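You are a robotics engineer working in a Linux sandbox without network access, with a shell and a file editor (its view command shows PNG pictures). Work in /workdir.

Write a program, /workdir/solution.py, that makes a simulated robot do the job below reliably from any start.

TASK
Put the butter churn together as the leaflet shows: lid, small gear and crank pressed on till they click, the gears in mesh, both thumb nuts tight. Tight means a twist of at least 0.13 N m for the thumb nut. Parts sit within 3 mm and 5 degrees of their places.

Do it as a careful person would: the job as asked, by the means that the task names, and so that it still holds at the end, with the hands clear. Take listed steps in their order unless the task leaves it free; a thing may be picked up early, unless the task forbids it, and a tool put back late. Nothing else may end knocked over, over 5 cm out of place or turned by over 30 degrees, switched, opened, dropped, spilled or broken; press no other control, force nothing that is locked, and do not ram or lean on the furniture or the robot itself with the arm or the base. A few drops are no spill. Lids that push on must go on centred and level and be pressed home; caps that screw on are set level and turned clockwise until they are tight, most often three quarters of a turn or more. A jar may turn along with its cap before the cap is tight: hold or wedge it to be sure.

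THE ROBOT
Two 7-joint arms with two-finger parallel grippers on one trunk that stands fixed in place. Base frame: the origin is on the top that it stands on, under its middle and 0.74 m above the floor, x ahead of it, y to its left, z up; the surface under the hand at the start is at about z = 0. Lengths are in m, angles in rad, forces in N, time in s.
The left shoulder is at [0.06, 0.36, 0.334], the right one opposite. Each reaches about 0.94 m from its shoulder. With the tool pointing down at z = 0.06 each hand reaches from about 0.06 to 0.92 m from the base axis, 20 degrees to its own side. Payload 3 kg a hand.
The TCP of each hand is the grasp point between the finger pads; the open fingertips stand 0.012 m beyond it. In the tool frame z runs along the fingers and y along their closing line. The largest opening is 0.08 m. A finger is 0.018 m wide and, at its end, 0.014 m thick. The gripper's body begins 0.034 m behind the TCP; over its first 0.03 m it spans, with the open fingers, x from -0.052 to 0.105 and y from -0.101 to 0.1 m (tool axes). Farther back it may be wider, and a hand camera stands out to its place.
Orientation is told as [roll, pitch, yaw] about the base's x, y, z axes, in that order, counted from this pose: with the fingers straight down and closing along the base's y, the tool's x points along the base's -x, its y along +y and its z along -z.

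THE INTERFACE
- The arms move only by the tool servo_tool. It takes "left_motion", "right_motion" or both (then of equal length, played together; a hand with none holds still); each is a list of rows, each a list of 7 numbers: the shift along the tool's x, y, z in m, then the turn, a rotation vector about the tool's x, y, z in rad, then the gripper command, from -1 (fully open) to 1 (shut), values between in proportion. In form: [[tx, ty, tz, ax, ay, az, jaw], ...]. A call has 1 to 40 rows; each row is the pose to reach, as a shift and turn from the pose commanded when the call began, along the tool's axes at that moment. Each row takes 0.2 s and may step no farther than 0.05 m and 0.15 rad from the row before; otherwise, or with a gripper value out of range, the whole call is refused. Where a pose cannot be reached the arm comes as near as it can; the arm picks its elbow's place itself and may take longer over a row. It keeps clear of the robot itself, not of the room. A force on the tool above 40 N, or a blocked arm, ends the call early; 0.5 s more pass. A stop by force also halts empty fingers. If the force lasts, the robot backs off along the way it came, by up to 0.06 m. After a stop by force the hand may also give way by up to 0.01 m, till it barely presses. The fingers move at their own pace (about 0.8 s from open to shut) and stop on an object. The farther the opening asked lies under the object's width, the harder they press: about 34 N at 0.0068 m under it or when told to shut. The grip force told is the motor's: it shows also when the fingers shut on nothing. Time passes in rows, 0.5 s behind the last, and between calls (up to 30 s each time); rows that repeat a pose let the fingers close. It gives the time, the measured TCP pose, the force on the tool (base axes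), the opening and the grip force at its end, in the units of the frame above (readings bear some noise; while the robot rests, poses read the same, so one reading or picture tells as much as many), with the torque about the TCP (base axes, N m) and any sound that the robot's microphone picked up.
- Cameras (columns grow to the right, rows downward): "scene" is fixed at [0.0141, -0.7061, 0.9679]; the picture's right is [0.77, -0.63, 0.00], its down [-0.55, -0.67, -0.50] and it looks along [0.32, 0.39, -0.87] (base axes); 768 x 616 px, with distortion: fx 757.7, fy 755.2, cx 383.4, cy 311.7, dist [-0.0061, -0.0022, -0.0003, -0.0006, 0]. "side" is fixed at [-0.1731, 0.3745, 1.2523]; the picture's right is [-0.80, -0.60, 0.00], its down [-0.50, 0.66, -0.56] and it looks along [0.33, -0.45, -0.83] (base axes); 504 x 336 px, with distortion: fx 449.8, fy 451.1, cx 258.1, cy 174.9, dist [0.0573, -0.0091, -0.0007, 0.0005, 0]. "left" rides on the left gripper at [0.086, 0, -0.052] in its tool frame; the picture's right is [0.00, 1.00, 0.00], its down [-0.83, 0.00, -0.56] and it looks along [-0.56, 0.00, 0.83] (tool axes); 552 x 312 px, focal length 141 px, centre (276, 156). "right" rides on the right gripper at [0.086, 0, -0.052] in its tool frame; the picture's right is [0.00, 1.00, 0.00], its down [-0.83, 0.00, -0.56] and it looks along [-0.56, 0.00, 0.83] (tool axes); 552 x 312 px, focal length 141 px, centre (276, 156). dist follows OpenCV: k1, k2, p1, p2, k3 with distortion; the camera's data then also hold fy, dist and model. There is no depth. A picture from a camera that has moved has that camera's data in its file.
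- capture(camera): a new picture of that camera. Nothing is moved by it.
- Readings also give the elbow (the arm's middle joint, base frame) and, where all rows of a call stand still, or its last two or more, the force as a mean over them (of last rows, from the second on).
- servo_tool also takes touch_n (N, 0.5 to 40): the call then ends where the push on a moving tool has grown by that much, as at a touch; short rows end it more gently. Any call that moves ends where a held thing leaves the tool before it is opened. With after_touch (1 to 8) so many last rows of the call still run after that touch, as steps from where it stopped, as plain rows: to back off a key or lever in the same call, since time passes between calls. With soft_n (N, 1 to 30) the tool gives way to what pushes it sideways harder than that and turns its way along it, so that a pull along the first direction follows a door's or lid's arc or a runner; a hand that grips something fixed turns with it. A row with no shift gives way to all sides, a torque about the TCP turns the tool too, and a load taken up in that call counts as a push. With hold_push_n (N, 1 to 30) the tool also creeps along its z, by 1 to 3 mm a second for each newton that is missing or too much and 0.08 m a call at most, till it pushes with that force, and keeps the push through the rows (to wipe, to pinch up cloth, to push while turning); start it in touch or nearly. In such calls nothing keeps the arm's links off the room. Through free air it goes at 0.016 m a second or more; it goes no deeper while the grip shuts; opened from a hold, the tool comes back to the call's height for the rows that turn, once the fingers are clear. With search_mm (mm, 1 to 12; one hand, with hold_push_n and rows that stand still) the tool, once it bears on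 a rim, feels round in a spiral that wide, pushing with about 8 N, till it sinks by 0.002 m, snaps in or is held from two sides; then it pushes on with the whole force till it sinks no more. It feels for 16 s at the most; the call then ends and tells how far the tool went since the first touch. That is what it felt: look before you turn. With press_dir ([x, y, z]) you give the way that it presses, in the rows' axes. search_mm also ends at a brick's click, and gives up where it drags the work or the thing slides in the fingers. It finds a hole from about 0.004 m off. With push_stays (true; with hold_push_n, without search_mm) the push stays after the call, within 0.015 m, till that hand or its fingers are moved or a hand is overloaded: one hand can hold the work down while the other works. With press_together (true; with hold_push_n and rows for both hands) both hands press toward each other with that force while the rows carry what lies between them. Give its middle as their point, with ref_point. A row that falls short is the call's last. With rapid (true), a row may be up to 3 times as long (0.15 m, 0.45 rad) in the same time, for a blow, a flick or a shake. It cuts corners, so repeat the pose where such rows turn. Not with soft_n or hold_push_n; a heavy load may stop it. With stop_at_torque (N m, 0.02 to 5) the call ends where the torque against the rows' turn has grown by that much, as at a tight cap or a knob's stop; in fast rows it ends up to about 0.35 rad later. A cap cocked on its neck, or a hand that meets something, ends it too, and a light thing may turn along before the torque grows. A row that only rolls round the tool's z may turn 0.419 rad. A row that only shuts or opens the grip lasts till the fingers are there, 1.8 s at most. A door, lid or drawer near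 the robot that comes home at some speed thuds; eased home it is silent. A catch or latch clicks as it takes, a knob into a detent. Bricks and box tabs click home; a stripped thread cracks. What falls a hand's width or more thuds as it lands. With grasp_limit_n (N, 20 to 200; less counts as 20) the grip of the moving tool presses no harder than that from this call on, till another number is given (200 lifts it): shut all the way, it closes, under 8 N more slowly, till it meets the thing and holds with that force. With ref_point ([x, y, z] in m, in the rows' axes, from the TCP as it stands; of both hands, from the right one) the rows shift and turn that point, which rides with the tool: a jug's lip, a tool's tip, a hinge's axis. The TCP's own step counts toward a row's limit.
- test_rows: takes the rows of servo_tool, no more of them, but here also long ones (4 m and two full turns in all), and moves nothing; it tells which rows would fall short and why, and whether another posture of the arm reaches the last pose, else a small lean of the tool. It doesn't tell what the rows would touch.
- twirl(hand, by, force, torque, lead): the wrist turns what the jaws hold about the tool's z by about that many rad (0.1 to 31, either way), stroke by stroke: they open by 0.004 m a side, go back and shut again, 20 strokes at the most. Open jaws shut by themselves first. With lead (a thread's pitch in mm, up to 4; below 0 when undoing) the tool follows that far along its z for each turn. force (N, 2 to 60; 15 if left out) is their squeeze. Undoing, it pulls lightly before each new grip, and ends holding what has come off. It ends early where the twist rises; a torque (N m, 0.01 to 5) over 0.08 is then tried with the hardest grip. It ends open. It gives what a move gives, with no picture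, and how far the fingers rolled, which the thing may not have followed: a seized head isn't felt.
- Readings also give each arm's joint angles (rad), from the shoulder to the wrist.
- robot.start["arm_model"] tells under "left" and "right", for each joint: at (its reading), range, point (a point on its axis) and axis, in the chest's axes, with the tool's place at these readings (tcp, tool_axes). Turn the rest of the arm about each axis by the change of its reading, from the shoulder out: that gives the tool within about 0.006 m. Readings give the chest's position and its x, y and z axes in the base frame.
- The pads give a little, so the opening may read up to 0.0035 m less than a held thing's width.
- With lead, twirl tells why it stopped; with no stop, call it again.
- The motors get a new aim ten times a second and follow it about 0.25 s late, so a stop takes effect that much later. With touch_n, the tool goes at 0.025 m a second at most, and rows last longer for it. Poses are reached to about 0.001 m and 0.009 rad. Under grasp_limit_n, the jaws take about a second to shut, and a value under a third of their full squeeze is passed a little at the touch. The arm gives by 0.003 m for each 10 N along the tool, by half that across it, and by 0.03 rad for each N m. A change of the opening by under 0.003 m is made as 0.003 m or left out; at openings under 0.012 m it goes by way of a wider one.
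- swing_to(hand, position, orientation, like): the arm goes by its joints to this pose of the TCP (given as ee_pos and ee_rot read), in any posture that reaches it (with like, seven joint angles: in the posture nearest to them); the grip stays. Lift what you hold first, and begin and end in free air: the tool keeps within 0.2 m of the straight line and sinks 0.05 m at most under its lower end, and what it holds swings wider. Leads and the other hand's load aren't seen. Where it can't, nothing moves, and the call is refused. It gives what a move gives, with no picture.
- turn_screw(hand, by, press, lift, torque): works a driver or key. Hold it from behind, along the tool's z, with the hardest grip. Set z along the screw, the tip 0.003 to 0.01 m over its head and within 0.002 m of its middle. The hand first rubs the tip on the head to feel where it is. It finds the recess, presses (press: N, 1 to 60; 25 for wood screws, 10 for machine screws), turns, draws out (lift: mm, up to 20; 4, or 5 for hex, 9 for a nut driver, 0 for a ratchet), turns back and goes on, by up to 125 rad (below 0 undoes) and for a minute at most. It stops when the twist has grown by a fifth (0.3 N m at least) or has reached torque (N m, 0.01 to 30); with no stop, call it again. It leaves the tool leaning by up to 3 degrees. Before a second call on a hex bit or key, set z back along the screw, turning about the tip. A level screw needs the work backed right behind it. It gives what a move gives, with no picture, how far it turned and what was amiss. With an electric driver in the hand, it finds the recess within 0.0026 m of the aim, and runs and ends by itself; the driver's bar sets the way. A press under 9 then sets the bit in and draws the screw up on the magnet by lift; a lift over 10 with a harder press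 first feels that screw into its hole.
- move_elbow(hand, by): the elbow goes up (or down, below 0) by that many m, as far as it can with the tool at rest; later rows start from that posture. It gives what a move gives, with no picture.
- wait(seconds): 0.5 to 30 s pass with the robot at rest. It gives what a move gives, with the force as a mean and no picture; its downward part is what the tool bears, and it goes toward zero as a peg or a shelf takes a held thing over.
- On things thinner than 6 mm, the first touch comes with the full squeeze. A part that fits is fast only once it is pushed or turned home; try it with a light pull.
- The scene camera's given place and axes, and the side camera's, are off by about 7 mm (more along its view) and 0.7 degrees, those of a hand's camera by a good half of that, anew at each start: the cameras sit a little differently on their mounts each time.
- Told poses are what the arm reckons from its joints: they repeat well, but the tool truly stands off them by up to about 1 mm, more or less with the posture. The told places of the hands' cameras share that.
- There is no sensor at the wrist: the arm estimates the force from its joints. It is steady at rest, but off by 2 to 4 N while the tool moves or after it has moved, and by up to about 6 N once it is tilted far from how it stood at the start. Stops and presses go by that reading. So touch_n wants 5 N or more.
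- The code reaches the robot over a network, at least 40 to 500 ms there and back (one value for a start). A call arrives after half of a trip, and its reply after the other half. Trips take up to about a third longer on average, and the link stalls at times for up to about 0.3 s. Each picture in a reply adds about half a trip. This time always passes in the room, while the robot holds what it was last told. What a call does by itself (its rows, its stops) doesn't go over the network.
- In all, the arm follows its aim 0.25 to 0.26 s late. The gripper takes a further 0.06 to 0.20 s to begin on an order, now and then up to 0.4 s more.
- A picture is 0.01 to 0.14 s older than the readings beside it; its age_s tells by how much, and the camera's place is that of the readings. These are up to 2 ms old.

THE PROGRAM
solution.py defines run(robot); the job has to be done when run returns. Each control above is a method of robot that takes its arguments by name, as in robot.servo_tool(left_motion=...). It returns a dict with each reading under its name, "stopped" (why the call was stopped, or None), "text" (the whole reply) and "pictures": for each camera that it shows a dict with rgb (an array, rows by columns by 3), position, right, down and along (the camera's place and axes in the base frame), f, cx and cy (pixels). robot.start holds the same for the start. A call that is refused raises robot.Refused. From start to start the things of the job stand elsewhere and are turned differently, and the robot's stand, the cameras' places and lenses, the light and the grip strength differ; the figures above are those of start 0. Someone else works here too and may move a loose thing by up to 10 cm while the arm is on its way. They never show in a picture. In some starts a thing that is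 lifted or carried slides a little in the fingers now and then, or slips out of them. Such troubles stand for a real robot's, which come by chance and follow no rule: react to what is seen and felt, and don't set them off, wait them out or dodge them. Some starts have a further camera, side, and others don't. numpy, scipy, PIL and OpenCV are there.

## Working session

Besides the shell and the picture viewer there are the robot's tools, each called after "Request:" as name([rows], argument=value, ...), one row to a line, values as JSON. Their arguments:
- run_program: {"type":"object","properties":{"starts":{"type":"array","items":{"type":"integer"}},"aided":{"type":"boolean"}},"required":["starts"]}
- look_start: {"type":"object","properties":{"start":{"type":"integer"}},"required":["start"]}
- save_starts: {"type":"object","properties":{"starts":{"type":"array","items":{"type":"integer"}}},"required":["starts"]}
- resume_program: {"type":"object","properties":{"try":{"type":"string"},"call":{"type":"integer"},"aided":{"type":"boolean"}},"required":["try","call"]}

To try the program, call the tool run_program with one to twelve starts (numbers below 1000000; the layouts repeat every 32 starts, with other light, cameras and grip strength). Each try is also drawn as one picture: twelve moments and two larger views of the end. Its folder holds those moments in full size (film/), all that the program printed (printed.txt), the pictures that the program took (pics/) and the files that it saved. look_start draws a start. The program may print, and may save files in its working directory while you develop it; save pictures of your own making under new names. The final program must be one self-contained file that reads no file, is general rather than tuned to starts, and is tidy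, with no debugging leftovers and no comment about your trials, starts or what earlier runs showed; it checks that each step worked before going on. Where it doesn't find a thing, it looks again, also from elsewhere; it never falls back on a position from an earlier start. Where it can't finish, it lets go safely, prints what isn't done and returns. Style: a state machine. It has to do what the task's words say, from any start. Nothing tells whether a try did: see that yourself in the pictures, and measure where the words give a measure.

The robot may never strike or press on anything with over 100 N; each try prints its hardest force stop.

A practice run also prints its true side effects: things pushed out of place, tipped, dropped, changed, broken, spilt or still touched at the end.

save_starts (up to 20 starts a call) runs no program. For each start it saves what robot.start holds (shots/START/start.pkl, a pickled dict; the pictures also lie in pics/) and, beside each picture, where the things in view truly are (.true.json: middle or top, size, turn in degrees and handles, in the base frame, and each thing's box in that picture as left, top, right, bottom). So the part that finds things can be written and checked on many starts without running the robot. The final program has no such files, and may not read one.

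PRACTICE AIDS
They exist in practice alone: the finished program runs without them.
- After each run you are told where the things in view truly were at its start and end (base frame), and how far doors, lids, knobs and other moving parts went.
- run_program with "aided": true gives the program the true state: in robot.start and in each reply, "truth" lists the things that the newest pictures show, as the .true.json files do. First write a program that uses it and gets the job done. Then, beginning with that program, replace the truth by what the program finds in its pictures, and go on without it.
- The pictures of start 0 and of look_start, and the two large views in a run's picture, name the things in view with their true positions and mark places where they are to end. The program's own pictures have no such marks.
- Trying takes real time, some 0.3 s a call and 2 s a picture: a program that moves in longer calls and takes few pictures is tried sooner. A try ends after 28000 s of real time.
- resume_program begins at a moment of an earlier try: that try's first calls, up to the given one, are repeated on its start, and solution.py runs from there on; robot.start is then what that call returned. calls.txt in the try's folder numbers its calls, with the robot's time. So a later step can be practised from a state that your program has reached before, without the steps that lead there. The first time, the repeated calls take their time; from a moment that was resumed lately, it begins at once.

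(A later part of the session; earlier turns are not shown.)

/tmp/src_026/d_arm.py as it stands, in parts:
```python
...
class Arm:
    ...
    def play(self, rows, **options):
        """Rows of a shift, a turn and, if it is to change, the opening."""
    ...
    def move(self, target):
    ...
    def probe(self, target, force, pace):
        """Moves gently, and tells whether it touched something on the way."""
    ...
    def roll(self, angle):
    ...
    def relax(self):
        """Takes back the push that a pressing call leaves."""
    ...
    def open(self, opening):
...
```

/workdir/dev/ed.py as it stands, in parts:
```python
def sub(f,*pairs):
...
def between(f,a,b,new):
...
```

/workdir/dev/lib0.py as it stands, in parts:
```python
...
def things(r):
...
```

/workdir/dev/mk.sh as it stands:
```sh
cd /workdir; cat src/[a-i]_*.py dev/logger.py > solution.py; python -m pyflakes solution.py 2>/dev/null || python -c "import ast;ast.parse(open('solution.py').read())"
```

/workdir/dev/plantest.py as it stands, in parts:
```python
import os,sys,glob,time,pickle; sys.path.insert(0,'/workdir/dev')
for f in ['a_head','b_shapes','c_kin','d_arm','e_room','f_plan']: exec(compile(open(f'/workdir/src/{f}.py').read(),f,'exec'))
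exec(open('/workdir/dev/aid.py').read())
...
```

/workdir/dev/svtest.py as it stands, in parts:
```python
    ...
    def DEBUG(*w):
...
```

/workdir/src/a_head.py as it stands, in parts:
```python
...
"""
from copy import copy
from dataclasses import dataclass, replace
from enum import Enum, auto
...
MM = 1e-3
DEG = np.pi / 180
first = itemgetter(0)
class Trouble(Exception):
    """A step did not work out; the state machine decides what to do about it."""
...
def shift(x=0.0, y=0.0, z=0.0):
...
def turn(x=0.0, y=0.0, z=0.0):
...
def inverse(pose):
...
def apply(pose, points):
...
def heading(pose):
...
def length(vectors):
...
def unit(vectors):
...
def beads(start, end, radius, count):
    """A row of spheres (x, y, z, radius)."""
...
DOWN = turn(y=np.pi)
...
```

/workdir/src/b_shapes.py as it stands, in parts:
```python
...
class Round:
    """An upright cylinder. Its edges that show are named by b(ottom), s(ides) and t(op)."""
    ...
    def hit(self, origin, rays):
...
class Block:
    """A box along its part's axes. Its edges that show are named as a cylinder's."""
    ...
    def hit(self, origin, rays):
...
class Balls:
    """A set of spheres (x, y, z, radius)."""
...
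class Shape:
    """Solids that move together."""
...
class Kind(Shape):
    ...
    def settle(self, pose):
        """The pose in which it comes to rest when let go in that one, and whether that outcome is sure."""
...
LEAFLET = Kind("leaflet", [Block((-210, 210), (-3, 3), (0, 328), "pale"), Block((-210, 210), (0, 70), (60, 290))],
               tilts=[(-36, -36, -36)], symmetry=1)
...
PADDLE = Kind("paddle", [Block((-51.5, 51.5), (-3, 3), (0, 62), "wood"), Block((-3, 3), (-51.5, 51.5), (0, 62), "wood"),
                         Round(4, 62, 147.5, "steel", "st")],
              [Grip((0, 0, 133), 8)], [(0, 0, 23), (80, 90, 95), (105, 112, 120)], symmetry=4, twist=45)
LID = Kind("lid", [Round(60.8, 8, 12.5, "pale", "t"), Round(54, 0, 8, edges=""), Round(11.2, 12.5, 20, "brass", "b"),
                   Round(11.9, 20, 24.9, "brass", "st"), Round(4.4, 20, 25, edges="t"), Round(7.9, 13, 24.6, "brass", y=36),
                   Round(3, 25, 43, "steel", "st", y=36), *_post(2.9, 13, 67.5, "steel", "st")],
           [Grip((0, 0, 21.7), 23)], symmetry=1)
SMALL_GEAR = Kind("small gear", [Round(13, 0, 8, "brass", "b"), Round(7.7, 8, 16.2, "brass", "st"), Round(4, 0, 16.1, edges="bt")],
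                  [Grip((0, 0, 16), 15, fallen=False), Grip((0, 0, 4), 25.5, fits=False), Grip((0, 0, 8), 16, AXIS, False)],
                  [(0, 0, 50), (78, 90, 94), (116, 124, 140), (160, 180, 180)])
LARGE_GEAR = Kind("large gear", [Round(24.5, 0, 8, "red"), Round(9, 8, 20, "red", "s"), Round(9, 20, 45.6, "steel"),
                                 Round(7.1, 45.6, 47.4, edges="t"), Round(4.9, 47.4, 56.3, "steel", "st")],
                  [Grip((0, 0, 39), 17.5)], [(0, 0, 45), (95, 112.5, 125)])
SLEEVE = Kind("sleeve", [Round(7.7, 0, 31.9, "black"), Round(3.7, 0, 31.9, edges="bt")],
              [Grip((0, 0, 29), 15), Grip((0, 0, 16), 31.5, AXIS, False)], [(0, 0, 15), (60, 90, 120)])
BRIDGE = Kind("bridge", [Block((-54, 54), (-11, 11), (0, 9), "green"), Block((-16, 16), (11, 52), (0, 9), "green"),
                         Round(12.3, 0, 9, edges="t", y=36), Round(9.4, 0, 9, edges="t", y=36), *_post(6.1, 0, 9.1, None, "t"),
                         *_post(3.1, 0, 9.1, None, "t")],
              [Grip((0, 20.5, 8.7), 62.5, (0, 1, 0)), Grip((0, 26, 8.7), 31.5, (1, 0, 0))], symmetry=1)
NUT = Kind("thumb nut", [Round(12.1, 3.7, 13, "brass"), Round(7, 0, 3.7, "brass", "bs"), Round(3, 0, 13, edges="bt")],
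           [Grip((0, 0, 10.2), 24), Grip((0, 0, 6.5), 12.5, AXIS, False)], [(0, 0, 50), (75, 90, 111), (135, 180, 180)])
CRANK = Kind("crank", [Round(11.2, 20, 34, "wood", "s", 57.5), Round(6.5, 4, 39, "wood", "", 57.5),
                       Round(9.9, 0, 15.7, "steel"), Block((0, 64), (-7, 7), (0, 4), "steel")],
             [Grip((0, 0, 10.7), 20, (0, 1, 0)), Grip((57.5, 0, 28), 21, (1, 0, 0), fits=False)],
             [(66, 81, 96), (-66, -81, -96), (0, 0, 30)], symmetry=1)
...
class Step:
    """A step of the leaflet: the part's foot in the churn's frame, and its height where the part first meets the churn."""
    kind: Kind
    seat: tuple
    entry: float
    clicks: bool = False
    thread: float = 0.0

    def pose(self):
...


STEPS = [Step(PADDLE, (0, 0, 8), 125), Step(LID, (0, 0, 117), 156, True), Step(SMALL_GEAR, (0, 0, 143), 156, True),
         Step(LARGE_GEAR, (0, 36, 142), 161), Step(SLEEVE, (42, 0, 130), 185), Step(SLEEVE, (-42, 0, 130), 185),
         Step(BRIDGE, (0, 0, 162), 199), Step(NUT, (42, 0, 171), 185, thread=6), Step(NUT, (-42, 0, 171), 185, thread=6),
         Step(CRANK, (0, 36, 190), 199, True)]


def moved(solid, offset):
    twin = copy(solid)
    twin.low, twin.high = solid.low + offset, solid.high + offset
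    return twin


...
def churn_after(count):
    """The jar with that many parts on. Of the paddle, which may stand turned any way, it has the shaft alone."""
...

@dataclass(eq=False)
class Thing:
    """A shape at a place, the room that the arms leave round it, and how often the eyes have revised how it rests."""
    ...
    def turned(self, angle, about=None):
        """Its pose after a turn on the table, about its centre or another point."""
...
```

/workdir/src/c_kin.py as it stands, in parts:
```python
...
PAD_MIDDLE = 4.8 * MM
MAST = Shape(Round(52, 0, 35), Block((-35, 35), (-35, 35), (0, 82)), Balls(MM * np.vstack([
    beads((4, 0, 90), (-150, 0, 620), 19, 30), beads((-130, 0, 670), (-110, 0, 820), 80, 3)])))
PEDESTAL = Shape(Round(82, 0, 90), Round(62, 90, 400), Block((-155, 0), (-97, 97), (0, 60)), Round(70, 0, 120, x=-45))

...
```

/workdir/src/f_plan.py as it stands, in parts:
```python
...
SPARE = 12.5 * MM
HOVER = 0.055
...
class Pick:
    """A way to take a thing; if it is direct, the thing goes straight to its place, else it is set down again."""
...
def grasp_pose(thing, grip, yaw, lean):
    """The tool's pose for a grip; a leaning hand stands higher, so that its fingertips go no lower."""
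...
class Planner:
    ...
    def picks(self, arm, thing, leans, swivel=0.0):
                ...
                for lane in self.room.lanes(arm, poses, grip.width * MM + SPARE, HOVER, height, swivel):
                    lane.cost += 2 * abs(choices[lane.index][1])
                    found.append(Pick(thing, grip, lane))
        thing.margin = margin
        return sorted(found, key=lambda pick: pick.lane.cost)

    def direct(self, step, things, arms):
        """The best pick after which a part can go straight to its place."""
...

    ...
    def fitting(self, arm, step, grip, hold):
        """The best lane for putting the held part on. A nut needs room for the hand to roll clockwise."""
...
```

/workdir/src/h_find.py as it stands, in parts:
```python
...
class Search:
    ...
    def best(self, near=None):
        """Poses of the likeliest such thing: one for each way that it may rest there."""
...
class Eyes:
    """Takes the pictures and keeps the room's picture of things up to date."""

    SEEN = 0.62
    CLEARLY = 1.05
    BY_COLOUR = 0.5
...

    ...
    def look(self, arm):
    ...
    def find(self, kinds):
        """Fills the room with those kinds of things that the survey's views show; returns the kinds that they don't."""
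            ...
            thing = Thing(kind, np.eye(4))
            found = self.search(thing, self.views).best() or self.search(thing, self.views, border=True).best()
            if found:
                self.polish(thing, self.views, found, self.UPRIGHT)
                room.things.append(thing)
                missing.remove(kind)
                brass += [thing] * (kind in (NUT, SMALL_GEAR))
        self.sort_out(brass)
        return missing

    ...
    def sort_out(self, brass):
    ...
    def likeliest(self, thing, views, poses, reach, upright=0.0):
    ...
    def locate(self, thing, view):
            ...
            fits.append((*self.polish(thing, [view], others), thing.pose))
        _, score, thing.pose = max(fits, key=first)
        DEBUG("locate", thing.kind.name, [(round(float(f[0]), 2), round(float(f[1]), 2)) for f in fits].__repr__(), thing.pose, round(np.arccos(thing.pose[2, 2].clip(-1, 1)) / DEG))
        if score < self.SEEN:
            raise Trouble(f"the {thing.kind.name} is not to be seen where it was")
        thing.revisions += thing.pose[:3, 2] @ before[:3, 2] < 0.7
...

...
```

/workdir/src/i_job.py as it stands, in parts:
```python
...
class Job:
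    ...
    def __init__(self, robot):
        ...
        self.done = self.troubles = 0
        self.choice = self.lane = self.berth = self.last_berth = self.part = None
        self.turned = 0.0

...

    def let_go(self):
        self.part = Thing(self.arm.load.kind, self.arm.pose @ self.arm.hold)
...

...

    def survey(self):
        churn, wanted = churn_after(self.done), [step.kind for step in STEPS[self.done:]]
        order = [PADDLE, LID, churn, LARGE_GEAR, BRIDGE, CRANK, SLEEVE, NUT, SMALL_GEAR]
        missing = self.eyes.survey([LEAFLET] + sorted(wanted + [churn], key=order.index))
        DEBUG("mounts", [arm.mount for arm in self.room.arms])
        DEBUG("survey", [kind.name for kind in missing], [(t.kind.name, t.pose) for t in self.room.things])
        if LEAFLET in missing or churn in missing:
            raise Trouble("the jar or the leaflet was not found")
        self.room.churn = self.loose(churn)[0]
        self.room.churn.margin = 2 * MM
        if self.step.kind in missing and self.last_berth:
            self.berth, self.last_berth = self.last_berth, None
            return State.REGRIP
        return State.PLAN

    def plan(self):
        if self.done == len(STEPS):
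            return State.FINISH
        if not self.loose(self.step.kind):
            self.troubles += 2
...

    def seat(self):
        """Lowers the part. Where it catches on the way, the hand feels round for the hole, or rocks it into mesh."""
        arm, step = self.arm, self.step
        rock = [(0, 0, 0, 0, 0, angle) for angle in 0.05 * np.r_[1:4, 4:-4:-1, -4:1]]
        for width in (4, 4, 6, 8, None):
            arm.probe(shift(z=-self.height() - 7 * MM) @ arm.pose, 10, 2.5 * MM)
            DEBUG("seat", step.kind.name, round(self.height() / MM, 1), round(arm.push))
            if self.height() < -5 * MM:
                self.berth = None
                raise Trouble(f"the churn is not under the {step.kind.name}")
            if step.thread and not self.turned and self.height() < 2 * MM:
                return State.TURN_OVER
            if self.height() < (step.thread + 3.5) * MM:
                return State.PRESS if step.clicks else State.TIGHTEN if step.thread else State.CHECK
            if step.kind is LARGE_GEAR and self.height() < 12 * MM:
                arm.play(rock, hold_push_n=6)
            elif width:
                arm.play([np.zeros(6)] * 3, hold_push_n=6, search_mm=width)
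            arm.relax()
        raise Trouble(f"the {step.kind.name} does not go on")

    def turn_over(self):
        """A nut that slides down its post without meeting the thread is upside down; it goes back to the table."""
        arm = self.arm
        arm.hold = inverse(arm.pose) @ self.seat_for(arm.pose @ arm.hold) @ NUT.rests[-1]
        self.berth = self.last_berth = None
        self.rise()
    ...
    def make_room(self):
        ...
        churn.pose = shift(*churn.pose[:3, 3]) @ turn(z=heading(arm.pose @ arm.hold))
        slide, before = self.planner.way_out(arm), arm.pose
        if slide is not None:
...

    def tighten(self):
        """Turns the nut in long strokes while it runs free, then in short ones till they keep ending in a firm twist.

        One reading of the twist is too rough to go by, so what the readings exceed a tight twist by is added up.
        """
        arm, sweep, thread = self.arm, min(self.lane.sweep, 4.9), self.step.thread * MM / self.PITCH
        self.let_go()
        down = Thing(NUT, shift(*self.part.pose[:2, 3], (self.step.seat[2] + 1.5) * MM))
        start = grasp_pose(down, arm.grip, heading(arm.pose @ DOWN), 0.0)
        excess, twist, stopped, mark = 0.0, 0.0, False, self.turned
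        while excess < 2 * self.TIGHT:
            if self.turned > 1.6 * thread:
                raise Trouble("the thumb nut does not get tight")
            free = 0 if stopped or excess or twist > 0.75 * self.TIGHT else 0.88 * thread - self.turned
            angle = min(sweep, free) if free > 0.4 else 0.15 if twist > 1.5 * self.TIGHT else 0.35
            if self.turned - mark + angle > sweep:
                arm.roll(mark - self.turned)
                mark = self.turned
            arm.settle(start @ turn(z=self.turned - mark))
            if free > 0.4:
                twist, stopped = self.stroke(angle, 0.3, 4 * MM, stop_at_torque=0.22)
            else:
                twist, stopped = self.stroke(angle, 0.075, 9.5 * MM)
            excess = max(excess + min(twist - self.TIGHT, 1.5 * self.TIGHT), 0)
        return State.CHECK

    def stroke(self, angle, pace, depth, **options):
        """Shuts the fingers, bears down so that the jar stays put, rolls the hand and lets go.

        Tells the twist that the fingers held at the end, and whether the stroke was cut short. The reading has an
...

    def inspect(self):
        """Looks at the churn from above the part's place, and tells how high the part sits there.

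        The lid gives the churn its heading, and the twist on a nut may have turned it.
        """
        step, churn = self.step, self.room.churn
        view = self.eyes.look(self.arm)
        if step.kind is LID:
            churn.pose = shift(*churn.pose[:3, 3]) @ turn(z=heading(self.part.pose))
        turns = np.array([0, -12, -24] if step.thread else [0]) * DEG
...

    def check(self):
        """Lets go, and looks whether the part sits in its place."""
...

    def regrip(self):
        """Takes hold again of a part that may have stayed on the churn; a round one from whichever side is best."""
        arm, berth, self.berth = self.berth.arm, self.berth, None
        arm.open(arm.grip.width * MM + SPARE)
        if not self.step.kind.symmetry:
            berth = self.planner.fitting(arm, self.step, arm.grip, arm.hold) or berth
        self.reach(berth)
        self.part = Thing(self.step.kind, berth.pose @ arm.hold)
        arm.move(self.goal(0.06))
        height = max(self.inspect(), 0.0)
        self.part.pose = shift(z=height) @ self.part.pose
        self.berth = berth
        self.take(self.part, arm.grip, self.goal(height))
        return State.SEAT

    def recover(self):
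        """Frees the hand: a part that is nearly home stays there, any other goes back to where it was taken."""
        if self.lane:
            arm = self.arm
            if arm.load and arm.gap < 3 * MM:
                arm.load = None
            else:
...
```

```bash
cd /workdir; export OMP_NUM_THREADS=1; cat dev/ed.py; cp -r src /workdir/dev/src_028; python - <<'E'
exec(open('/workdir/dev/ed.py').read())
sub('a_head','from copy import copy\n','from contextlib import contextmanager\nfrom copy import copy\n')
sub('c_kin','''MAST = Shape(Round(52, 0, 35), Block((-35, 35), (-35, 35), (0, 82)), Balls(MM * np.vstack([
    beads((4, 0, 90), (-150, 0, 620), 19, 30), beads((-130, 0, 670), (-110, 0, 820), 80, 3)])))
''','''HAND_CAMERA = np.array([86, 0, -52]) * MM
POLE = np.vstack([beads((4, 0, 90), (-150, 0, 620), 19, 30), beads((-130, 0, 670), (-110, 0, 820), 80, 3)]) * MM
MAST = Shape(Round(52, 0, 35), Block((-35, 35), (-35, 35), (0, 82)), Block((-120, 72), (-28, 28), (90, 112)), Balls(POLE))
''')
sub('b_shapes','''    """A step of the leaflet: the part's foot in the churn's frame, and its height where the part first meets the churn."""
    kind: Kind
    seat: tuple
    entry: float
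    clicks: bool = False
    thread: float = 0.0
''','''    """A step of the leaflet.

    The seat is the place of the part's foot in the churn's frame, and the entry its height where the part first meets
    the churn. A part that stops short of its seat by more than the slack is caught on something.
    """
    kind: Kind
    seat: tuple
    entry: float
    slack: float = 3.5
    clicks: bool = False
    thread: float = 0.0
''','''STEPS = [Step(PADDLE, (0, 0, 8), 125), Step(LID, (0, 0, 117), 156, True), Step(SMALL_GEAR, (0, 0, 143), 156, True),
         Step(LARGE_GEAR, (0, 36, 142), 161), Step(SLEEVE, (42, 0, 130), 185), Step(SLEEVE, (-42, 0, 130), 185),
         Step(BRIDGE, (0, 0, 162), 199), Step(NUT, (42, 0, 171), 185, thread=6), Step(NUT, (-42, 0, 171), 185, thread=6),
         Step(CRANK, (0, 36, 190), 199, True)]
''','''STEPS = [Step(PADDLE, (0, 0, 8), 125),
         Step(LID, (0, 0, 117), 156, slack=6, clicks=True),
         Step(SMALL_GEAR, (0, 0, 143), 156, clicks=True),
         Step(LARGE_GEAR, (0, 36, 142), 161),
         Step(SLEEVE, (42, 0, 130), 185),
         Step(SLEEVE, (-42, 0, 130), 185),
         Step(BRIDGE, (0, 0, 162), 199),
         Step(NUT, (42, 0, 171), 185, slack=9.5, thread=6),
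         Step(NUT, (-42, 0, 171), 185, slack=9.5, thread=6),
         Step(CRANK, (0, 36, 190), 199, clicks=True)]
''')
sub('f_plan','''                    lane.cost += 2 * abs(choices[lane.index][1])
                    found.append(Pick(thing, grip, lane))
        thing.margin = margin
        return sorted(found, key=lambda pick: pick.lane.cost)
''','''                    lane.cost += 2 * abs(choices[lane.index][1]) + 2 * self.blind_spots(thing, lane)
                    found.append(Pick(thing, grip, lane))
        thing.margin = margin
        return sorted(found, key=lambda pick: pick.lane.cost)

    def blind_spots(self, thing, lane):
        """From how many of the two places where the hand's camera looks at a thing it is hidden."""
        rays = np.array([apply(pose, HAND_CAMERA) for pose in (lane.top, shift(z=HOVER) @ lane.pose)]) - thing.centre
        tall = [self.room.churn, self.room.fixtures[0]]
        return np.sum(np.min([each.kind.hit(each.pose, thing.centre, unit(rays)) for each in tall], 0) < length(rays))
''')
sub('h_find','''            found = self.search(thing, self.views).best() or self.search(thing, self.views, border=True).best()
            if found:
                self.polish(thing, self.views, found, self.UPRIGHT)
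                room.things.append(thing)
                missing.remove(kind)
                brass += [thing] * (kind in (NUT, SMALL_GEAR))
''','''            for border in (False, True):
                found = self.search(thing, self.views, border).best()
                if found and self.polish(thing, self.views, found, self.UPRIGHT)[0] > self.FOUND:
                    room.things.append(thing)
                    missing.remove(kind)
                    brass += [thing] * (kind in (NUT, SMALL_GEAR))
                    break
''','''    SEEN = 0.62
''','''    FOUND = 0.59
    SEEN = 0.62
''','''        _, score, thing.pose = max(fits, key=first)
        DEBUG("locate", thing.kind.name, [(round(float(f[0]), 2), round(float(f[1]), 2)) for f in fits].__repr__(), thing.pose, round(np.arccos(thing.pose[2, 2].clip(-1, 1)) / DEG))
        if score < self.SEEN:
''','''        merit, score, thing.pose = max(fits, key=first)
        DEBUG("locate", thing.kind.name, [(round(float(f[0]), 2), round(float(f[1]), 2)) for f in fits].__repr__(), thing.pose, round(np.arccos(thing.pose[2, 2].clip(-1, 1)) / DEG))
        if score < self.SEEN or merit < self.FOUND / 2:
            thing.pose = before
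''')
between('i_job','    def survey(self):','    def plan(self):','''    def survey(self):
        """Finds all things. If the step's part is missing after a visit to the churn, it may have stayed there."""
        room, churn = self.room, churn_after(self.done)
        missing = self.eyes.survey(kinds_after(self.done))
        stayed = self.last_berth and self.step.kind in missing
        if stayed and churn in missing:
            churn, missing = churn_after(self.done + 1), self.eyes.find(kinds_after(self.done + 1))
        DEBUG("mounts", [arm.mount for arm in self.room.arms])
        DEBUG("survey", str([kind.name for kind in missing]), [(t.kind.name, t.pose) for t in self.room.things])
        if LEAFLET in missing or churn in missing:
            raise Trouble("the jar or the leaflet was not found")
        room.churn = self.loose(churn)[0]
        room.churn.kind, room.churn.margin = churn_after(self.done), 2 * MM
        if stayed:
            self.berth, self.last_berth = self.last_berth, None
            return State.REGRIP
        return State.PLAN

''')
sub('b_shapes','''@dataclass(eq=False)
class Thing:''','''def kinds_after(count):
    """The things on the table once that many parts are on, the easiest to tell first."""
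    order = [LEAFLET, PADDLE, LID, churn_after(count), LARGE_GEAR, BRIDGE, CRANK, SLEEVE, NUT, SMALL_GEAR]
    return sorted([LEAFLET, churn_after(count)] + [step.kind for step in STEPS[count:]], key=order.index)


@dataclass(eq=False)
class Thing:''')
between('i_job','    def seat(self):','    def turn_over(self):','''    def seat(self):
        """Lowers the part. Where it catches on the way, the hand feels round for the hole, or rocks it into mesh."""
        arm, step, churn = self.arm, self.step, self.room.churn
        rock = [(0, 0, 0, 0, 0, angle) for angle in 0.05 * np.r_[1:4, 4:-4:-1, -4:1]]
        for width in (4, 5, 6, 8, None):
            arm.probe(shift(z=-self.height() - 7 * MM) @ arm.pose, 10, 2.5 * MM)
            DEBUG("seat", step.kind.name, round(self.height() / MM, 1), round(arm.push))
            if width == 4 and self.caught() and self.slid_aside() and self.caught():
                self.rise()
                return State.AIM
            if self.height() < -5 * MM:
                self.berth = None
                raise Trouble(f"the churn is not under the {step.kind.name}")
            if step.thread and not self.turned and self.height() < 2 * MM:
                return State.TURN_OVER
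            if not self.caught():
                churn.pose = shift(*(arm.pose - self.goal())[:2, 3]) @ churn.pose
                return State.PRESS if step.clicks else State.TIGHTEN if step.thread else State.CHECK
            if step.kind is LARGE_GEAR and self.height() < 12 * MM:
                arm.play(rock, hold_push_n=6)
            elif width:
                arm.play([np.zeros(6)] * 3, hold_push_n=6, search_mm=width)
            arm.relax()
        raise Trouble(f"the {step.kind.name} does not go on")

''')
sub('i_job','''    def let_go(self):''','''    def caught(self):
        return self.height() > self.step.slack * MM

    def slid_aside(self):
        """Looks how the part now sits in the fingers, and tells whether its foot has moved sideways."""
        before = self.arm.pose @ self.arm.hold
        self.eyes.measure_hold(self.arm, self.eyes.look(self.arm))
        return length((self.arm.pose @ self.arm.hold - before)[:2, 3]) > 2 * MM

    @contextmanager
    def part_on(self):
        """Takes the step's part for a piece of the churn, for a while."""
        try:
            self.room.churn.kind = churn_after(self.done + 1)
            yield self.room.churn
        finally:
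            self.room.churn.kind = churn_after(self.done)

    def track(self, view):
        """Follows the churn with the step's part on it, and tells whether it shows. Twisting a nut may turn it."""
        with self.part_on() as churn:
            turns = np.array([0, -12, -24] if self.step.thread else [0]) * DEG
            starts = [churn.turned(angle, self.part.centre) for angle in turns]
            shows = self.eyes.likeliest(churn, [view], starts, 8 * MM)[1] > Eyes.SEEN
        churn.pose = churn.pose if shows else starts[0]
        DEBUG("track", shows, ((self.seat_for(self.part.pose) - self.part.pose)[:2, 3] / MM).round(1), round(heading(churn.pose) / DEG, 1))
        self.part.pose = self.seat_for(self.part.pose)
        return shows

    def let_go(self):''')
between('i_job','    def tighten(self):','    def stroke(self','''    def tighten(self):
        """Turns the nut in long strokes while it runs free, then in short ones till they keep ending in a firm twist.

        One reading of the twist is too rough to go by, so what the readings exceed a tight twist by is added up.
        """
        arm, sweep, thread = self.arm, min(self.lane.sweep, 4.9), self.step.thread * MM / self.PITCH
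        self.let_go()
        yaw = heading(arm.pose @ DOWN)
        excess, twist, stopped, mark = 0.0, 0.0, False, self.turned
        while excess < 2 * self.TIGHT:
            if self.turned > 1.6 * thread:
                raise Trouble("the thumb nut does not get tight")
            free = 0 if stopped or excess or twist > 0.75 * self.TIGHT else 0.88 * thread - self.turned
            angle = min(sweep, free) if free > 0.4 else 0.15 if twist > 1.5 * self.TIGHT else 0.35
            self.track(self.eyes.look(arm))
            start = grasp_pose(Thing(NUT, shift(z=1.5 * MM) @ self.part.pose), arm.grip, yaw, 0.0)
            arm.settle(start @ turn(z=self.turned - mark))
            if self.turned - mark + angle > sweep:
                arm.roll(mark - self.turned)
                arm.settle(start)
                mark = self.turned
            if free > 0.4:
                twist, stopped = self.stroke(angle, 0.3, 4 * MM, stop_at_torque=0.22)
            else:
                twist, stopped = self.stroke(angle, 0.075, 9.5 * MM)
            excess = max(excess + min(twist - self.TIGHT, 1.5 * self.TIGHT), 0)
        return State.CHECK

''')
between('i_job','    def inspect(self):','    def check(self):','''    def inspect(self):
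        """Looks at the churn from above the part's place, and tells how high the part sits there."""
        view = self.eyes.look(self.arm)
        height = self.eyes.height_of(self.part, view) if self.track(view) else None
        if height is None:
            raise Trouble(f"the {self.step.kind.name} does not show in its place")
        return height

''')
between('i_job','    def regrip(self):','    def recover(self):','''    def regrip(self):
        """Takes hold again of a part that may have stayed on the churn; a round one from whichever side is best."""
        arm, berth, self.berth = self.berth.arm, self.berth, None
        arm.open(arm.grip.width * MM + SPARE)
        self.reach(berth)
        with self.part_on() as churn:
            self.eyes.locate(churn, self.eyes.look(arm))
        if self.step.kind is LID:
            arm.hold = inverse(arm.pose) @ shift(*(arm.pose @ arm.hold)[:3, 3]) @ turn(z=heading(churn.pose))
        elif not self.step.kind.symmetry:
            berth = self.planner.fitting(arm, self.step, arm.grip, arm.hold) or berth
            self.reach(berth)
        self.part = Thing(self.step.kind, self.seat_for(arm.pose @ arm.hold))
        arm.move(self.goal(0.06))
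        height = max(self.inspect(), 0.0)
        self.part.pose = shift(z=height) @ self.part.pose
        self.berth = berth
        self.take(self.part, arm.grip, self.goal(height))
        return State.SEAT

''')
E
grep -n "turn(z=heading" src/i_job.py
```

```text
def sub(f,*pairs):
    f='/workdir/src/'+f if '/' not in f else f
    s=open(f).read()
    for a,b in zip(pairs[::2],pairs[1::2]):
        assert s.count(a)==1,(f,a,s.count(a))
        s=s.replace(a,b)
    open(f,'w').write(s)
def between(f,a,b,new):
    f='/workdir/src/'+f; s=open(f).read(); i=s.index(a); j=s.index(b,i) if b else len(s); open(f,'w').write(s[:i]+new+s[j:])
87:        return seat if self.step.kind is BRIDGE else shift(*seat[:3, 3]) @ turn(z=heading(pose))
272:        churn.pose = shift(*churn.pose[:3, 3]) @ turn(z=heading(arm.pose @ arm.hold))
335:            churn.pose = shift(*churn.pose[:3, 3]) @ turn(z=heading(self.part.pose))Traceback (most recent call last):
  File "<stdin>", line 2, in <module>
  File "<string>", line 3, in sub
FileNotFoundError: [Errno 2] No such file or directory: '/workdir/src/a_head'
```

```bash
ls -t /tmp/bash_jobs.$UID/ | head -3; for d in $(ls -t /tmp/bash_jobs.$UID/ | head -2); do ls -la /tmp/bash_jobs.$UID/$d; done
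```

```text
c62638b13db1
f9bcedd99bce
total 20
drwx------ 2 agent agent 4096 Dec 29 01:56 .
drwx------ 4 agent agent 4096 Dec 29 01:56 ..
-rw-r--r-- 1 agent agent    5 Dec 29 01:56 pid
-rw-r--r-- 1 agent agent    0 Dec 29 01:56 stderr
-rw-r--r-- 1 agent agent   26 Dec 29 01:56 stdout
-rw-r--r-- 1 agent agent  315 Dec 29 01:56 waiter
total 16
drwx------ 2 agent agent 4096 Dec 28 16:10 .
drwx------ 4 agent agent 4096 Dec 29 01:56 ..
-rw-r--r-- 1 agent agent    5 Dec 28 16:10 pid
-rw-r--r-- 1 agent agent    0 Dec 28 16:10 stderr
-rw-r--r-- 1 agent agent    0 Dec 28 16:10 stdout
-rw-r--r-- 1 agent agent  312 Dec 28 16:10 waiter
```

```bash
cd /workdir; export OMP_NUM_THREADS=1; sed -i "s#f='/workdir/src/'+f if '/' not in f else f#f='/workdir/src/'+f.removesuffix('.py')+'.py' if '/' not in f else f#; s#f='/workdir/src/'+f; s=open#f='/workdir/src/'+f.removesuffix('.py')+'.py'; s=open#" dev/ed.py; cat > /tmp/e1.py <<'E'
exec(open('/workdir/dev/ed.py').read())
sub('a_head','from copy import copy\n','from contextlib import contextmanager\nfrom copy import copy\n')
sub('c_kin','''MAST = Shape(Round(52, 0, 35), Block((-35, 35), (-35, 35), (0, 82)), Balls(MM * np.vstack([
    beads((4, 0, 90), (-150, 0, 620), 19, 30), beads((-130, 0, 670), (-110, 0, 820), 80, 3)])))
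''','''HAND_CAMERA = np.array([86, 0, -52]) * MM
POLE = np.vstack([beads((4, 0, 90), (-150, 0, 620), 19, 30), beads((-130, 0, 670), (-110, 0, 820), 80, 3)]) * MM
MAST = Shape(Round(52, 0, 35), Block((-35, 35), (-35, 35), (0, 82)), Block((-120, 72), (-28, 28), (90, 112)), Balls(POLE))
''')
sub('b_shapes','''    """A step of the leaflet: the part's foot in the churn's frame, and its height where the part first meets the churn."""
    kind: Kind
    seat: tuple
    entry: float
''','''    """A step of the leaflet.

    The seat is the place of the part's foot in the churn's frame, and the entry its height where the part first meets
    the churn. A part that stops short of its seat by more than the slack is caught on something.
    """
    kind: Kind
    seat: tuple
    entry: float
    slack: float = 3.5
''','''@dataclass(eq=False)
class Thing:''','''def kinds_after(count):
    """The things on the table once that many parts are on, the easiest to tell first."""
    order = [LEAFLET, PADDLE, LID, churn_after(count), LARGE_GEAR, BRIDGE, CRANK, SLEEVE, NUT, SMALL_GEAR]
    return sorted([LEAFLET, churn_after(count)] + [step.kind for step in STEPS[count:]], key=order.index)


@dataclass(eq=False)
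class Thing:''')
between('b_shapes','STEPS = [','\n\ndef moved','''STEPS = [Step(PADDLE, (0, 0, 8), 125),
         Step(LID, (0, 0, 117), 156, slack=6, clicks=True),
         Step(SMALL_GEAR, (0, 0, 143), 156, clicks=True),
         Step(LARGE_GEAR, (0, 36, 142), 161),
         Step(SLEEVE, (42, 0, 130), 185),
         Step(SLEEVE, (-42, 0, 130), 185),
         Step(BRIDGE, (0, 0, 162), 199),
         Step(NUT, (42, 0, 171), 185, slack=9.5, thread=6),
         Step(NUT, (-42, 0, 171), 185, slack=9.5, thread=6),
         Step(CRANK, (0, 36, 190), 199, clicks=True)]
''')
sub('f_plan','''lane.cost += 2 * abs(choices[lane.index][1])
''','''lane.cost += 2 * abs(choices[lane.index][1]) + 2 * self.blind_spots(thing, lane)
''','''    def direct(self, step''','''    def blind_spots(self, thing, lane):
        """From how many of the two places where the hand's camera looks at a thing the churn or the mast hides it."""
        rays = np.array([apply(pose, HAND_CAMERA) for pose in (lane.top, shift(z=HOVER) @ lane.pose)]) - thing.centre
        depths = [each.kind.hit(each.pose, thing.centre, unit(rays)) for each in (self.room.churn, self.room.fixtures[0])]
        return np.sum(np.min(depths, 0) < length(rays))

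    def direct(self, step''')
between('h_find','''            found = self.search(thing, self.views).best() or''','        self.sort_out(brass)','''            for border in (False, True):
                found = self.search(thing, self.views, border).best()
                if found and self.polish(thing, self.views, found, self.UPRIGHT)[0] > self.FOUND:
                    room.things.append(thing)
                    missing.remove(kind)
                    brass += [thing] * (kind in (NUT, SMALL_GEAR))
                    break
''')
sub('h_find','''    SEEN = 0.62
''','''    FOUND = 0.59
    SEEN = 0.62
''','''        _, score, thing.pose = max(fits, key=first)
''','''        merit, score, thing.pose = max(fits, key=first)
''','''        if score < self.SEEN:
            raise Trouble(f"the {thing.kind.name} is not to''','''        if score < self.SEEN or merit < self.FOUND / 2:
            thing.pose = before
            raise Trouble(f"the {thing.kind.name} is not to''')
between('i_job','    def survey(self):','    def plan(self):','''    def survey(self):
        """Finds all things. If the step's part is missing after a visit to the churn, it may have stayed there."""
        room, churn = self.room, churn_after(self.done)
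        missing = self.eyes.survey(kinds_after(self.done))
        stayed = self.last_berth and self.step.kind in missing
        if stayed and churn in missing:
            churn, missing = churn_after(self.done + 1), self.eyes.find(kinds_after(self.done + 1))
        DEBUG("mounts", [arm.mount for arm in self.room.arms])
        DEBUG("survey", str([kind.name for kind in missing]), [(t.kind.name, t.pose) for t in self.room.things])
        if LEAFLET in missing or churn in missing:
            raise Trouble("the jar or the leaflet was not found")
        room.churn = self.loose(churn)[0]
        room.churn.kind, room.churn.margin = churn_after(self.done), 2 * MM
        if stayed:
            self.berth, self.last_berth = self.last_berth, None
            return State.REGRIP
        return State.PLAN

''')
between('i_job','    def seat(self):','    def turn_over(self):','''    def seat(self):
        """Lowers the part. Where it catches on the way, the hand feels round for the hole, or rocks it into mesh.

        The lid gives the churn its heading, and feeling round may drag the churn along.
        """
        arm, step, churn = self.arm, self.step, self.room.churn
        if step.kind is LID:
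            churn.pose = shift(*churn.pose[:3, 3]) @ turn(z=heading(arm.pose @ arm.hold))
        rock = [(0, 0, 0, 0, 0, angle) for angle in 0.05 * np.r_[1:4, 4:-4:-1, -4:1]]
        for attempt, width in enumerate((4, 4, 6, 8, None)):
            arm.probe(shift(z=-self.height() - 7 * MM) @ arm.pose, 10, 2.5 * MM)
            DEBUG("seat", step.kind.name, round(self.height() / MM, 1), round(arm.push))
            slide = self.slide() if self.caught() and not attempt else 0.0
            if self.height() < -5 * MM:
                self.berth = None
                raise Trouble(f"the churn is not under the {step.kind.name}")
            if step.thread and not self.turned and self.height() < 2 * MM:
                return State.TURN_OVER
            if not self.caught():
                churn.pose = shift(*(arm.pose - self.goal())[:2, 3]) @ churn.pose
                return State.PRESS if step.clicks else State.TIGHTEN if step.thread else State.CHECK
            if slide > 2 * MM:
                self.rise()
                return State.AIM
            if step.kind is LARGE_GEAR and self.height() < 12 * MM:
                arm.play(rock, hold_push_n=6)
            elif width:
                arm.play([np.zeros(6)] * 3, hold_push_n=6, search_mm=width)
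            arm.relax()
        raise Trouble(f"the {step.kind.name} does not go on")

''')
sub('i_job','''        churn.pose = shift(*churn.pose[:3, 3]) @ turn(z=heading(arm.pose @ arm.hold))
        slide, before''','''        slide, before''','''    def let_go(self):''','''    def caught(self):
        return self.height() > self.step.slack * MM

    def slide(self):
        """Looks how the part now sits in the fingers, and tells how far its foot has moved sideways."""
        before = self.arm.pose @ self.arm.hold
        self.eyes.measure_hold(self.arm, self.eyes.look(self.arm))
        return length((self.arm.pose @ self.arm.hold - before)[:2, 3])

    @contextmanager
    def part_on(self):
        """Takes the step's part for a piece of the churn, for a while."""
        try:
            self.room.churn.kind = churn_after(self.done + 1)
            yield self.room.churn
        finally:
            self.room.churn.kind = churn_after(self.done)

    def track(self, view):
        """Follows the churn with the step's part on it, and tells whether it shows. Twisting a nut may turn it."""
        turns = np.array([0, -12, -24] if self.step.thread else [0]) * DEG
        with self.part_on() as churn:
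            starts = [churn.turned(angle, self.part.centre) for angle in turns]
            shows = self.eyes.likeliest(churn, [view], starts, 8 * MM)[1] > Eyes.SEEN
        churn.pose = churn.pose if shows else starts[0]
        DEBUG("track", shows, ((self.seat_for(self.part.pose) - self.part.pose)[:2, 3] / MM).round(1), round(heading(churn.pose) / DEG, 1))
        self.part.pose = self.seat_for(self.part.pose)
        return shows

    def let_go(self):''','''        down = Thing(NUT, shift(*self.part.pose[:2, 3], (self.step.seat[2] + 1.5) * MM))
        start = grasp_pose(down, arm.grip, heading(arm.pose @ DOWN), 0.0)
''','''        yaw = heading(arm.pose @ DOWN)
''','''            if self.turned - mark + angle > sweep:
                arm.roll(mark - self.turned)
                mark = self.turned
            arm.settle(start @ turn(z=self.turned - mark))
''','''            self.track(self.eyes.look(arm))
            start = grasp_pose(Thing(NUT, shift(z=1.5 * MM) @ self.part.pose), arm.grip, yaw, 0.0)
            arm.settle(start @ turn(z=self.turned - mark))
            if self.turned - mark + angle > sweep:
                arm.roll(mark - self.turned)
                arm.settle(start)
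                mark = self.turned
''')
between('i_job','    def inspect(self):','    def check(self):','''    def inspect(self):
        """Looks at the churn from above the part's place, and tells how high the part sits there."""
        view = self.eyes.look(self.arm)
        height = self.eyes.height_of(self.part, view) if self.track(view) else None
        if height is None:
            raise Trouble(f"the {self.step.kind.name} does not show in its place")
        return height

''')
between('i_job','''        if not self.step.kind.symmetry:
            berth = self.planner''','        arm.move(self.goal(0.06))','''        self.reach(berth)
        with self.part_on() as churn:
            self.eyes.locate(churn, self.eyes.look(arm))
        if self.step.kind is LID:
            arm.hold = inverse(arm.pose) @ shift(*(arm.pose @ arm.hold)[:3, 3]) @ turn(z=heading(churn.pose))
        elif not self.step.kind.symmetry:
            berth = self.planner.fitting(arm, self.step, arm.grip, arm.hold) or berth
            self.reach(berth)
        self.part = Thing(self.step.kind, self.seat_for(arm.pose @ arm.hold))
''')
E
python /tmp/e1.py; sed -n '/def regrip/,/def recover/p' src/i_job.py; cat dev/sim.py | head -70
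```

```text
    def regrip(self):
        """Takes hold again of a part that may have stayed on the churn; a round one from whichever side is best."""
        arm, berth, self.berth = self.berth.arm, self.berth, None
        arm.open(arm.grip.width * MM + SPARE)
        self.reach(berth)
        with self.part_on() as churn:
            self.eyes.locate(churn, self.eyes.look(arm))
        if self.step.kind is LID:
            arm.hold = inverse(arm.pose) @ shift(*(arm.pose @ arm.hold)[:3, 3]) @ turn(z=heading(churn.pose))
        elif not self.step.kind.symmetry:
            berth = self.planner.fitting(arm, self.step, arm.grip, arm.hold) or berth
            self.reach(berth)
        self.part = Thing(self.step.kind, self.seat_for(arm.pose @ arm.hold))
        arm.move(self.goal(0.06))
        height = max(self.inspect(), 0.0)
        self.part.pose = shift(z=height) @ self.part.pose
        self.berth = berth
        self.take(self.part, arm.grip, self.goal(height))
        return State.SEAT

    def recover(self):
exec(open('/workdir/dev/load.py').read())
import show
RGB={'pale':(200,190,185),'steel':(170,170,175),'wood':(205,155,105),'brass':(190,135,35),'red':(165,25,30),'green':(60,90,65),'black':(22,24,28),None:(150,140,120)}
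class Sim:
    class Refused(Exception): pass
    def __init__(s,k,events=()):
        s.start=dict(start(k)); s.A={n:Arm(s,n) for n in ('left','right')}; s.T=[true_thing(t) for t in truth(k)]; s.t=0; s.n=0; s.events=dict(events); s.lifts=0
        cx,cy,yaw,hx,hy=pickle.load(open('/workdir/dev/tables.pkl','rb'))[k]; s.table=Thing(Shape(Block((-hx/MM,hx/MM),(-hy/MM,hy/MM),(-30,0))),shift(cx,cy)@turn(z=yaw))
        s.seat={n:inverse(a.pose)@View(s.start['pictures'][n],Room(list(s.A.values())),a).told for n,a in s.A.items()}; s.held={n:None for n in s.A}; s.on=[]; s.prog={}; s.jar=[t for t in s.T if t.kind is JAR][0]; s.heard=''; s.tw=0; s.warned=set()
        for a in s.A.values(): a.pose=a.chain.tool(a.posture)[0]
    def reply(s,stopped=None):
        s.n+=1; r={'stopped':stopped,'text':s.heard,'t':s.t}; s.heard=''
        for n,a in s.A.items(): r.update({n+'_ee_pos':a.pose[:3,3],n+'_ee_rot':Rotation.from_matrix((a.pose@DOWN)[:3,:3]).as_euler('xyz'),n+'_joint angles':a.posture,n+'_finger_gap':a.gap,n+'_wrist_force':[0,0,0],n+'_moment':[0,0,s.tw]})
        s.tw=0; return r
    def put(s,n,q):
        a=s.A[n]; a.posture=q; a.pose=a.chain.tool(q)[0]; h=s.held[n]
        if h: h[0].pose=a.pose@h[1]
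        c,r=a.chain.spheres(q,hand_spheres(a.gap))
        for t in s.T:
            d=(t.kind.distance(t.pose,c[0],0.1)-r).min()
            if not(h and h[0] is t) and d<-0.003 and t not in s.warned: s.warned.add(t); print(f' [HIT {t.kind.name} {d*1e3:.0f} c{s.n}]',end='')
    def swing_to(s,hand,like,**k):
        a=s.A[hand]; s.t+=0.7+np.abs(like-a.posture).max()/0.7
        for q in np.linspace(a.posture,like,8): s.put(hand,q)
        h=s.held[hand]
        if h and s.events.get(s.lifts):
            ev=s.events.pop(s.lifts); print(f' [{ev[0]} {h[0].kind.name}]',end='')
            if ev[0]=='drop':
                h[0].pose=shift(*h[2][:2,3]+(0.015,0.01))@turn(z=1.0)@h[0].kind.rests[min(ev[1],len(h[0].kind.rests)-1)]; s.held[hand]=None; a.gap=0
            if ev[0]=='slide': s.held[hand]=(h[0],shift(ev[1],0,ev[2])@h[1],h[2]); s.put(hand,a.posture)
        return s.reply()
    def support(s,th):
        p=th.pose[:3,3]; d=length(p[:2]-s.jar.pose[:2,3])
        if d>0.06 and th.kind is not CRANK or d>0.045: return p[2]-min((apply(th.pose,v)[:,2].min() for v in th.kind.samples.values()))+0.002 if not th.upright else 0,None
        st=STEPS[len([t for t in s.on if t is not th])]; lid=[t for t in s.T if t.kind is LID][0]; base=shift(*s.jar.pose[:3,3])@turn(z=heading(lid.pose))
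        e=length((base@st.pose())[:2,3]-p[:2])
        return ((st.seat[2]+st.thread*(1-min(s.prog.get(th,0),38)/38))*MM,st) if e<0.002 else (st.entry*MM,None)
    def servo_tool(s,touch_n=None,stop_at_torque=None,**k):
        n='left' if 'left_motion' in k else 'right'; a=s.A[n]; P=a.pose; last=np.zeros(6); rows=k[n+'_motion']; s.t+=0.7
        assert 1<=len(rows)<=40
        for row in map(np.array,rows):
            d=row[:6]-last; last=row[:6]; s.t+=0.2
            assert length(d[:3])<=0.05 and length(d[3:])<=(0.419 if length(d[:5])<1e-9 else 0.15),d
            T=P@shift(*row[:3])@turn(*row[3:6]); h=s.held[n]; stop=None; want=(1-row[6])*0.04
            if h and want>a.gap:
                z,st=s.support(h[0]); s.held[n]=None
                if st: s.on+=[h[0]]*(h[0] not in s.on)
                else: h[0].pose=shift(*h[0].pose[:2,3])@turn(z=heading(h[0].pose))@(np.eye(4) if h[0].pose[2,2]>0.85 else h[0].kind.rests[1])
                h=None
            if not h:
                a.gap=want
                for t in s.T:
                    for g in getattr(t.kind,'grips',()):
                        off=apply(inverse(a.pose)@t.pose,np.array(g.point)*MM)-(0,0,PAD_MIDDLE)
                        if want<g.width*MM and length(off)<0.009 and (g.across is None or abs((a.pose[:3,1]@t.pose[:3,:3])@g.across)>0.9):
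                            a.gap=g.width*MM; s.held[n]=(t,shift(y=-off[1])@inverse(a.pose)@t.pose,t.pose); s.lifts+=t not in s.on
            elif T[2,3]<a.pose[2,3]+1e-4:
                z,st=s.support(h[0]); foot=(T@h[1])[2,3]
                if foot<z:
                    T=shift(z=z-foot)@T; stop='touch' if touch_n else None
                    if st and st.clicks and (touch_n or 0)>20: s.heard='heard: snap'
                if st and st.thread and d[5]>0:
                    s.prog[h[0]]=s.prog.get(h[0],0)+d[5]
                    if s.prog[h[0]]>38: s.tw=0.25; stop='torque' if stop_at_torque else None
            q,ok=a.chain.solve(T[None],a.posture)
            if ok[0] and abs(q[0,6]-a.posture[6])<1: s.put(n,q[0])
            if stop: return s.reply(stop)
        return s.reply()
    def capture(s,camera):
        a=s.A[camera]; C=a.pose@s.seat[camera]; p=dict(s.start['pictures'][camera]); o=C[:3,3]; s.t+=0.3
```

```bash
cd /workdir; export OMP_NUM_THREADS=1; python - <<'E'
exec(open('/workdir/dev/ed.py').read())
sub('i_job','''            self.berth, self.last_berth = self.last_berth, None
            return State.REGRIP''','''            self.berth = self.last_berth
            return State.REGRIP''')
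E
(timeout 560 python -u dev/sim.py 5 2>&1 | tail -5 | cut -c1-600) & python dev/show.py runs/028_start174 "take,hold,seat,height,locate,aim" 100 330 | cut -c1-1300; wait
```

```text
 locate small gear [(1.95, 1.57), (1.84, 1.57)] [ 150.3 -829.5    0. ] 0; take 15.2 [ 0.1 -0.  21.1]; <AIM c107 t201> hold 1.31 1.35 [-1.7  0.4  0. ] [-1.9  0.4  0.2] [ 0. -3.  0.]; locate churn [(1.5, 1.38)] [ 456.5 -271.2    0. ] 0; hold 1.27 1.28 [0.4 0.2 0. ] [ 0.7  0.2 -0.1] [ 0. -2.  0.]; locate churn [(1.48, 1.36), (1.35, 1.37)] [ 456.9 -271.2    0. ] 0; aim [0.6 0.6 0.3]; <SEAT c114 t211> seat small gear 1.0 1; <PRESS c115 t214> <CHECK c116 t217> height 1.09 [ 0.1 -0.3 -0.5];
 <PLAN3 c120 t220> <PICK c120 t220> locate large gear [(1.22, 1.33), (0.44, 0.86)] [285.7  23.4   0. ] 0; locate large gear [(1.72, 1.22), (0.36, 0.79)] [285.3  22.6   0. ] 0; take 17.4 [-0.6 -0.2 43.1];
 <RECOVER c130 t234>
 <SURVEY c132 t236>
 <PLAN3 c176 t312> <PICK c176 t312> locate large gear [(1.23, 1.33), (0.44, 0.86)] [241.6  52.1   0. ] 0; locate large gear [(1.76, 1.25), (0.36, 0.74)] [242.   52.4   0. ] 0; take 17.4 [-0.5 -0.1 44.5];
 <RECOVER c191 t352>
 <SURVEY c193 t355>
 <PLAN3 c233 t422> <PICK c233 t422> locate large gear [(1.11, 1.24), (0.41, 0.82)] [219.4  63.    0. ] 0; locate large gear [(1.71, 1.2), (0.35, 0.76)] [220.   62.6   0. ] 0; take 17.4 [ 0.5  0.  43.8]; <AIM c247 t465> hold 1.14 1.15 [1.2 0.8 0. ] [ 2.1  0.7 -0.7] [ 0. -1.  0.]; locate churn [(1.34, 1.22), (1.22, 1.22)] [ 456.8 -270.8    0. ] 0; hold 1.08 1.09 [ 0.6 -0.1  0. ] [ 0.8 -0.1 -0.1] [ 0. -0.  0.]; locate churn [(1.46, 1.34), (1.31, 1.34)] [ 456.8 -271.     0. ] 0; aim [ 0.6 -0.3  0. ]; <SEAT c256 t477> seat large gear 0.7 2; <CHECK c257 t480> height 1.1 [ 0.2 -0.3  0.8];
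 <PLAN4 c261 t484> <PICK c261 t484> locate sleeve [(0.71, 1.48), (-0.31, 0.87)] [ 380.1 -102.5    0. ] 0; locate sleeve [(1.2, 1.49), (0.53, 1.1)] [ 378.4 -101.9    0. ] 0; take 15.2 [ 0.5  0.  34. ]; <AIM c273 t504> hold 1.7 1.77 [ 1.  -0.1  0. ] [ 0.2 -0.   0.7] [ 0. -1.  0.]; locate churn [(1.29, 1.17)] [ 457. -273.    0.] 0; hold 1.76 1.81 [-0.3 -0.2  0. ] [-0.6 -0.2  0.4] [ 0. -1.  0.]; locate churn [(1.12, 1.0)] [ 456.6 -273.     0. ] 0; aim [0.1 0.4 0.5]; <SEAT c280 t512> seat sleeve 0.0 2; <CHECK c281 t519> height 1.73 [ 0.1  0.1 -1.5];
 <PLAN5 c285 t522> <PICK c285 t522> locate sleeve [(0.82, 1.59), (-0.17, 0.96)] [ 328.8 -303.6    0. ] 0; locate sleeve [(1.39, 1.56), (0.64, 1.13)] [ 326.7 -302.9    0. ] 0; take 15.2 [ 0.   0.  33.3]; <AIM c295 t535> hold 1.27 1.38 [0.3 0.4 0. ] [-1.3  0.4  1.3] [ 0. -2.  0.]; locate churn [(1.35, 1.23)] [ 456.7 -272.9    0. ] 0; hold 1.21 1.28 [ 0.2 -0.6  0. ] [-0.8 -0.6  0.8] [ 0. -2.  0.]; locate churn [(1.38, 1.26), (1.26, 1.25)] [ 456.1 -273.     0. ] 0; aim [-0.3  0.2  0.4]; <SEAT c301 t542> seat sleeve -0.0 1; <CHECK c302 t548> height 1.24 [0.1 0.2 2.9];
 <RECOVER c305 t550> <REGRIP c307 t552> height 1.39 [ 0.2 -0.1  0.7]; take 15.2 [ 0.5  0.  33.4]; <SEAT c315 t561> seat sleeve 0.7 1; <CHECK c316 t562> height 1.36 [ 0.2 -0.1  0.6];
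 <PLAN6 c320 t565> <PICK c320 t565> locate bridge [(1.51, 1.39)] [ 179.6 -312.1    0. ] 0; locate bridge [(1.49, 1.37)] [ 179.2 -312.8    0. ] 0; take 31.4 [ 8.9  0.1 32.5]; <STAGE c330 t578>
5: The butter churn is put together.
   calls 599 sim 804 cpu 144
```

```bash
cd /workdir; bash dev/mk.sh
```

```text
(no output)
```

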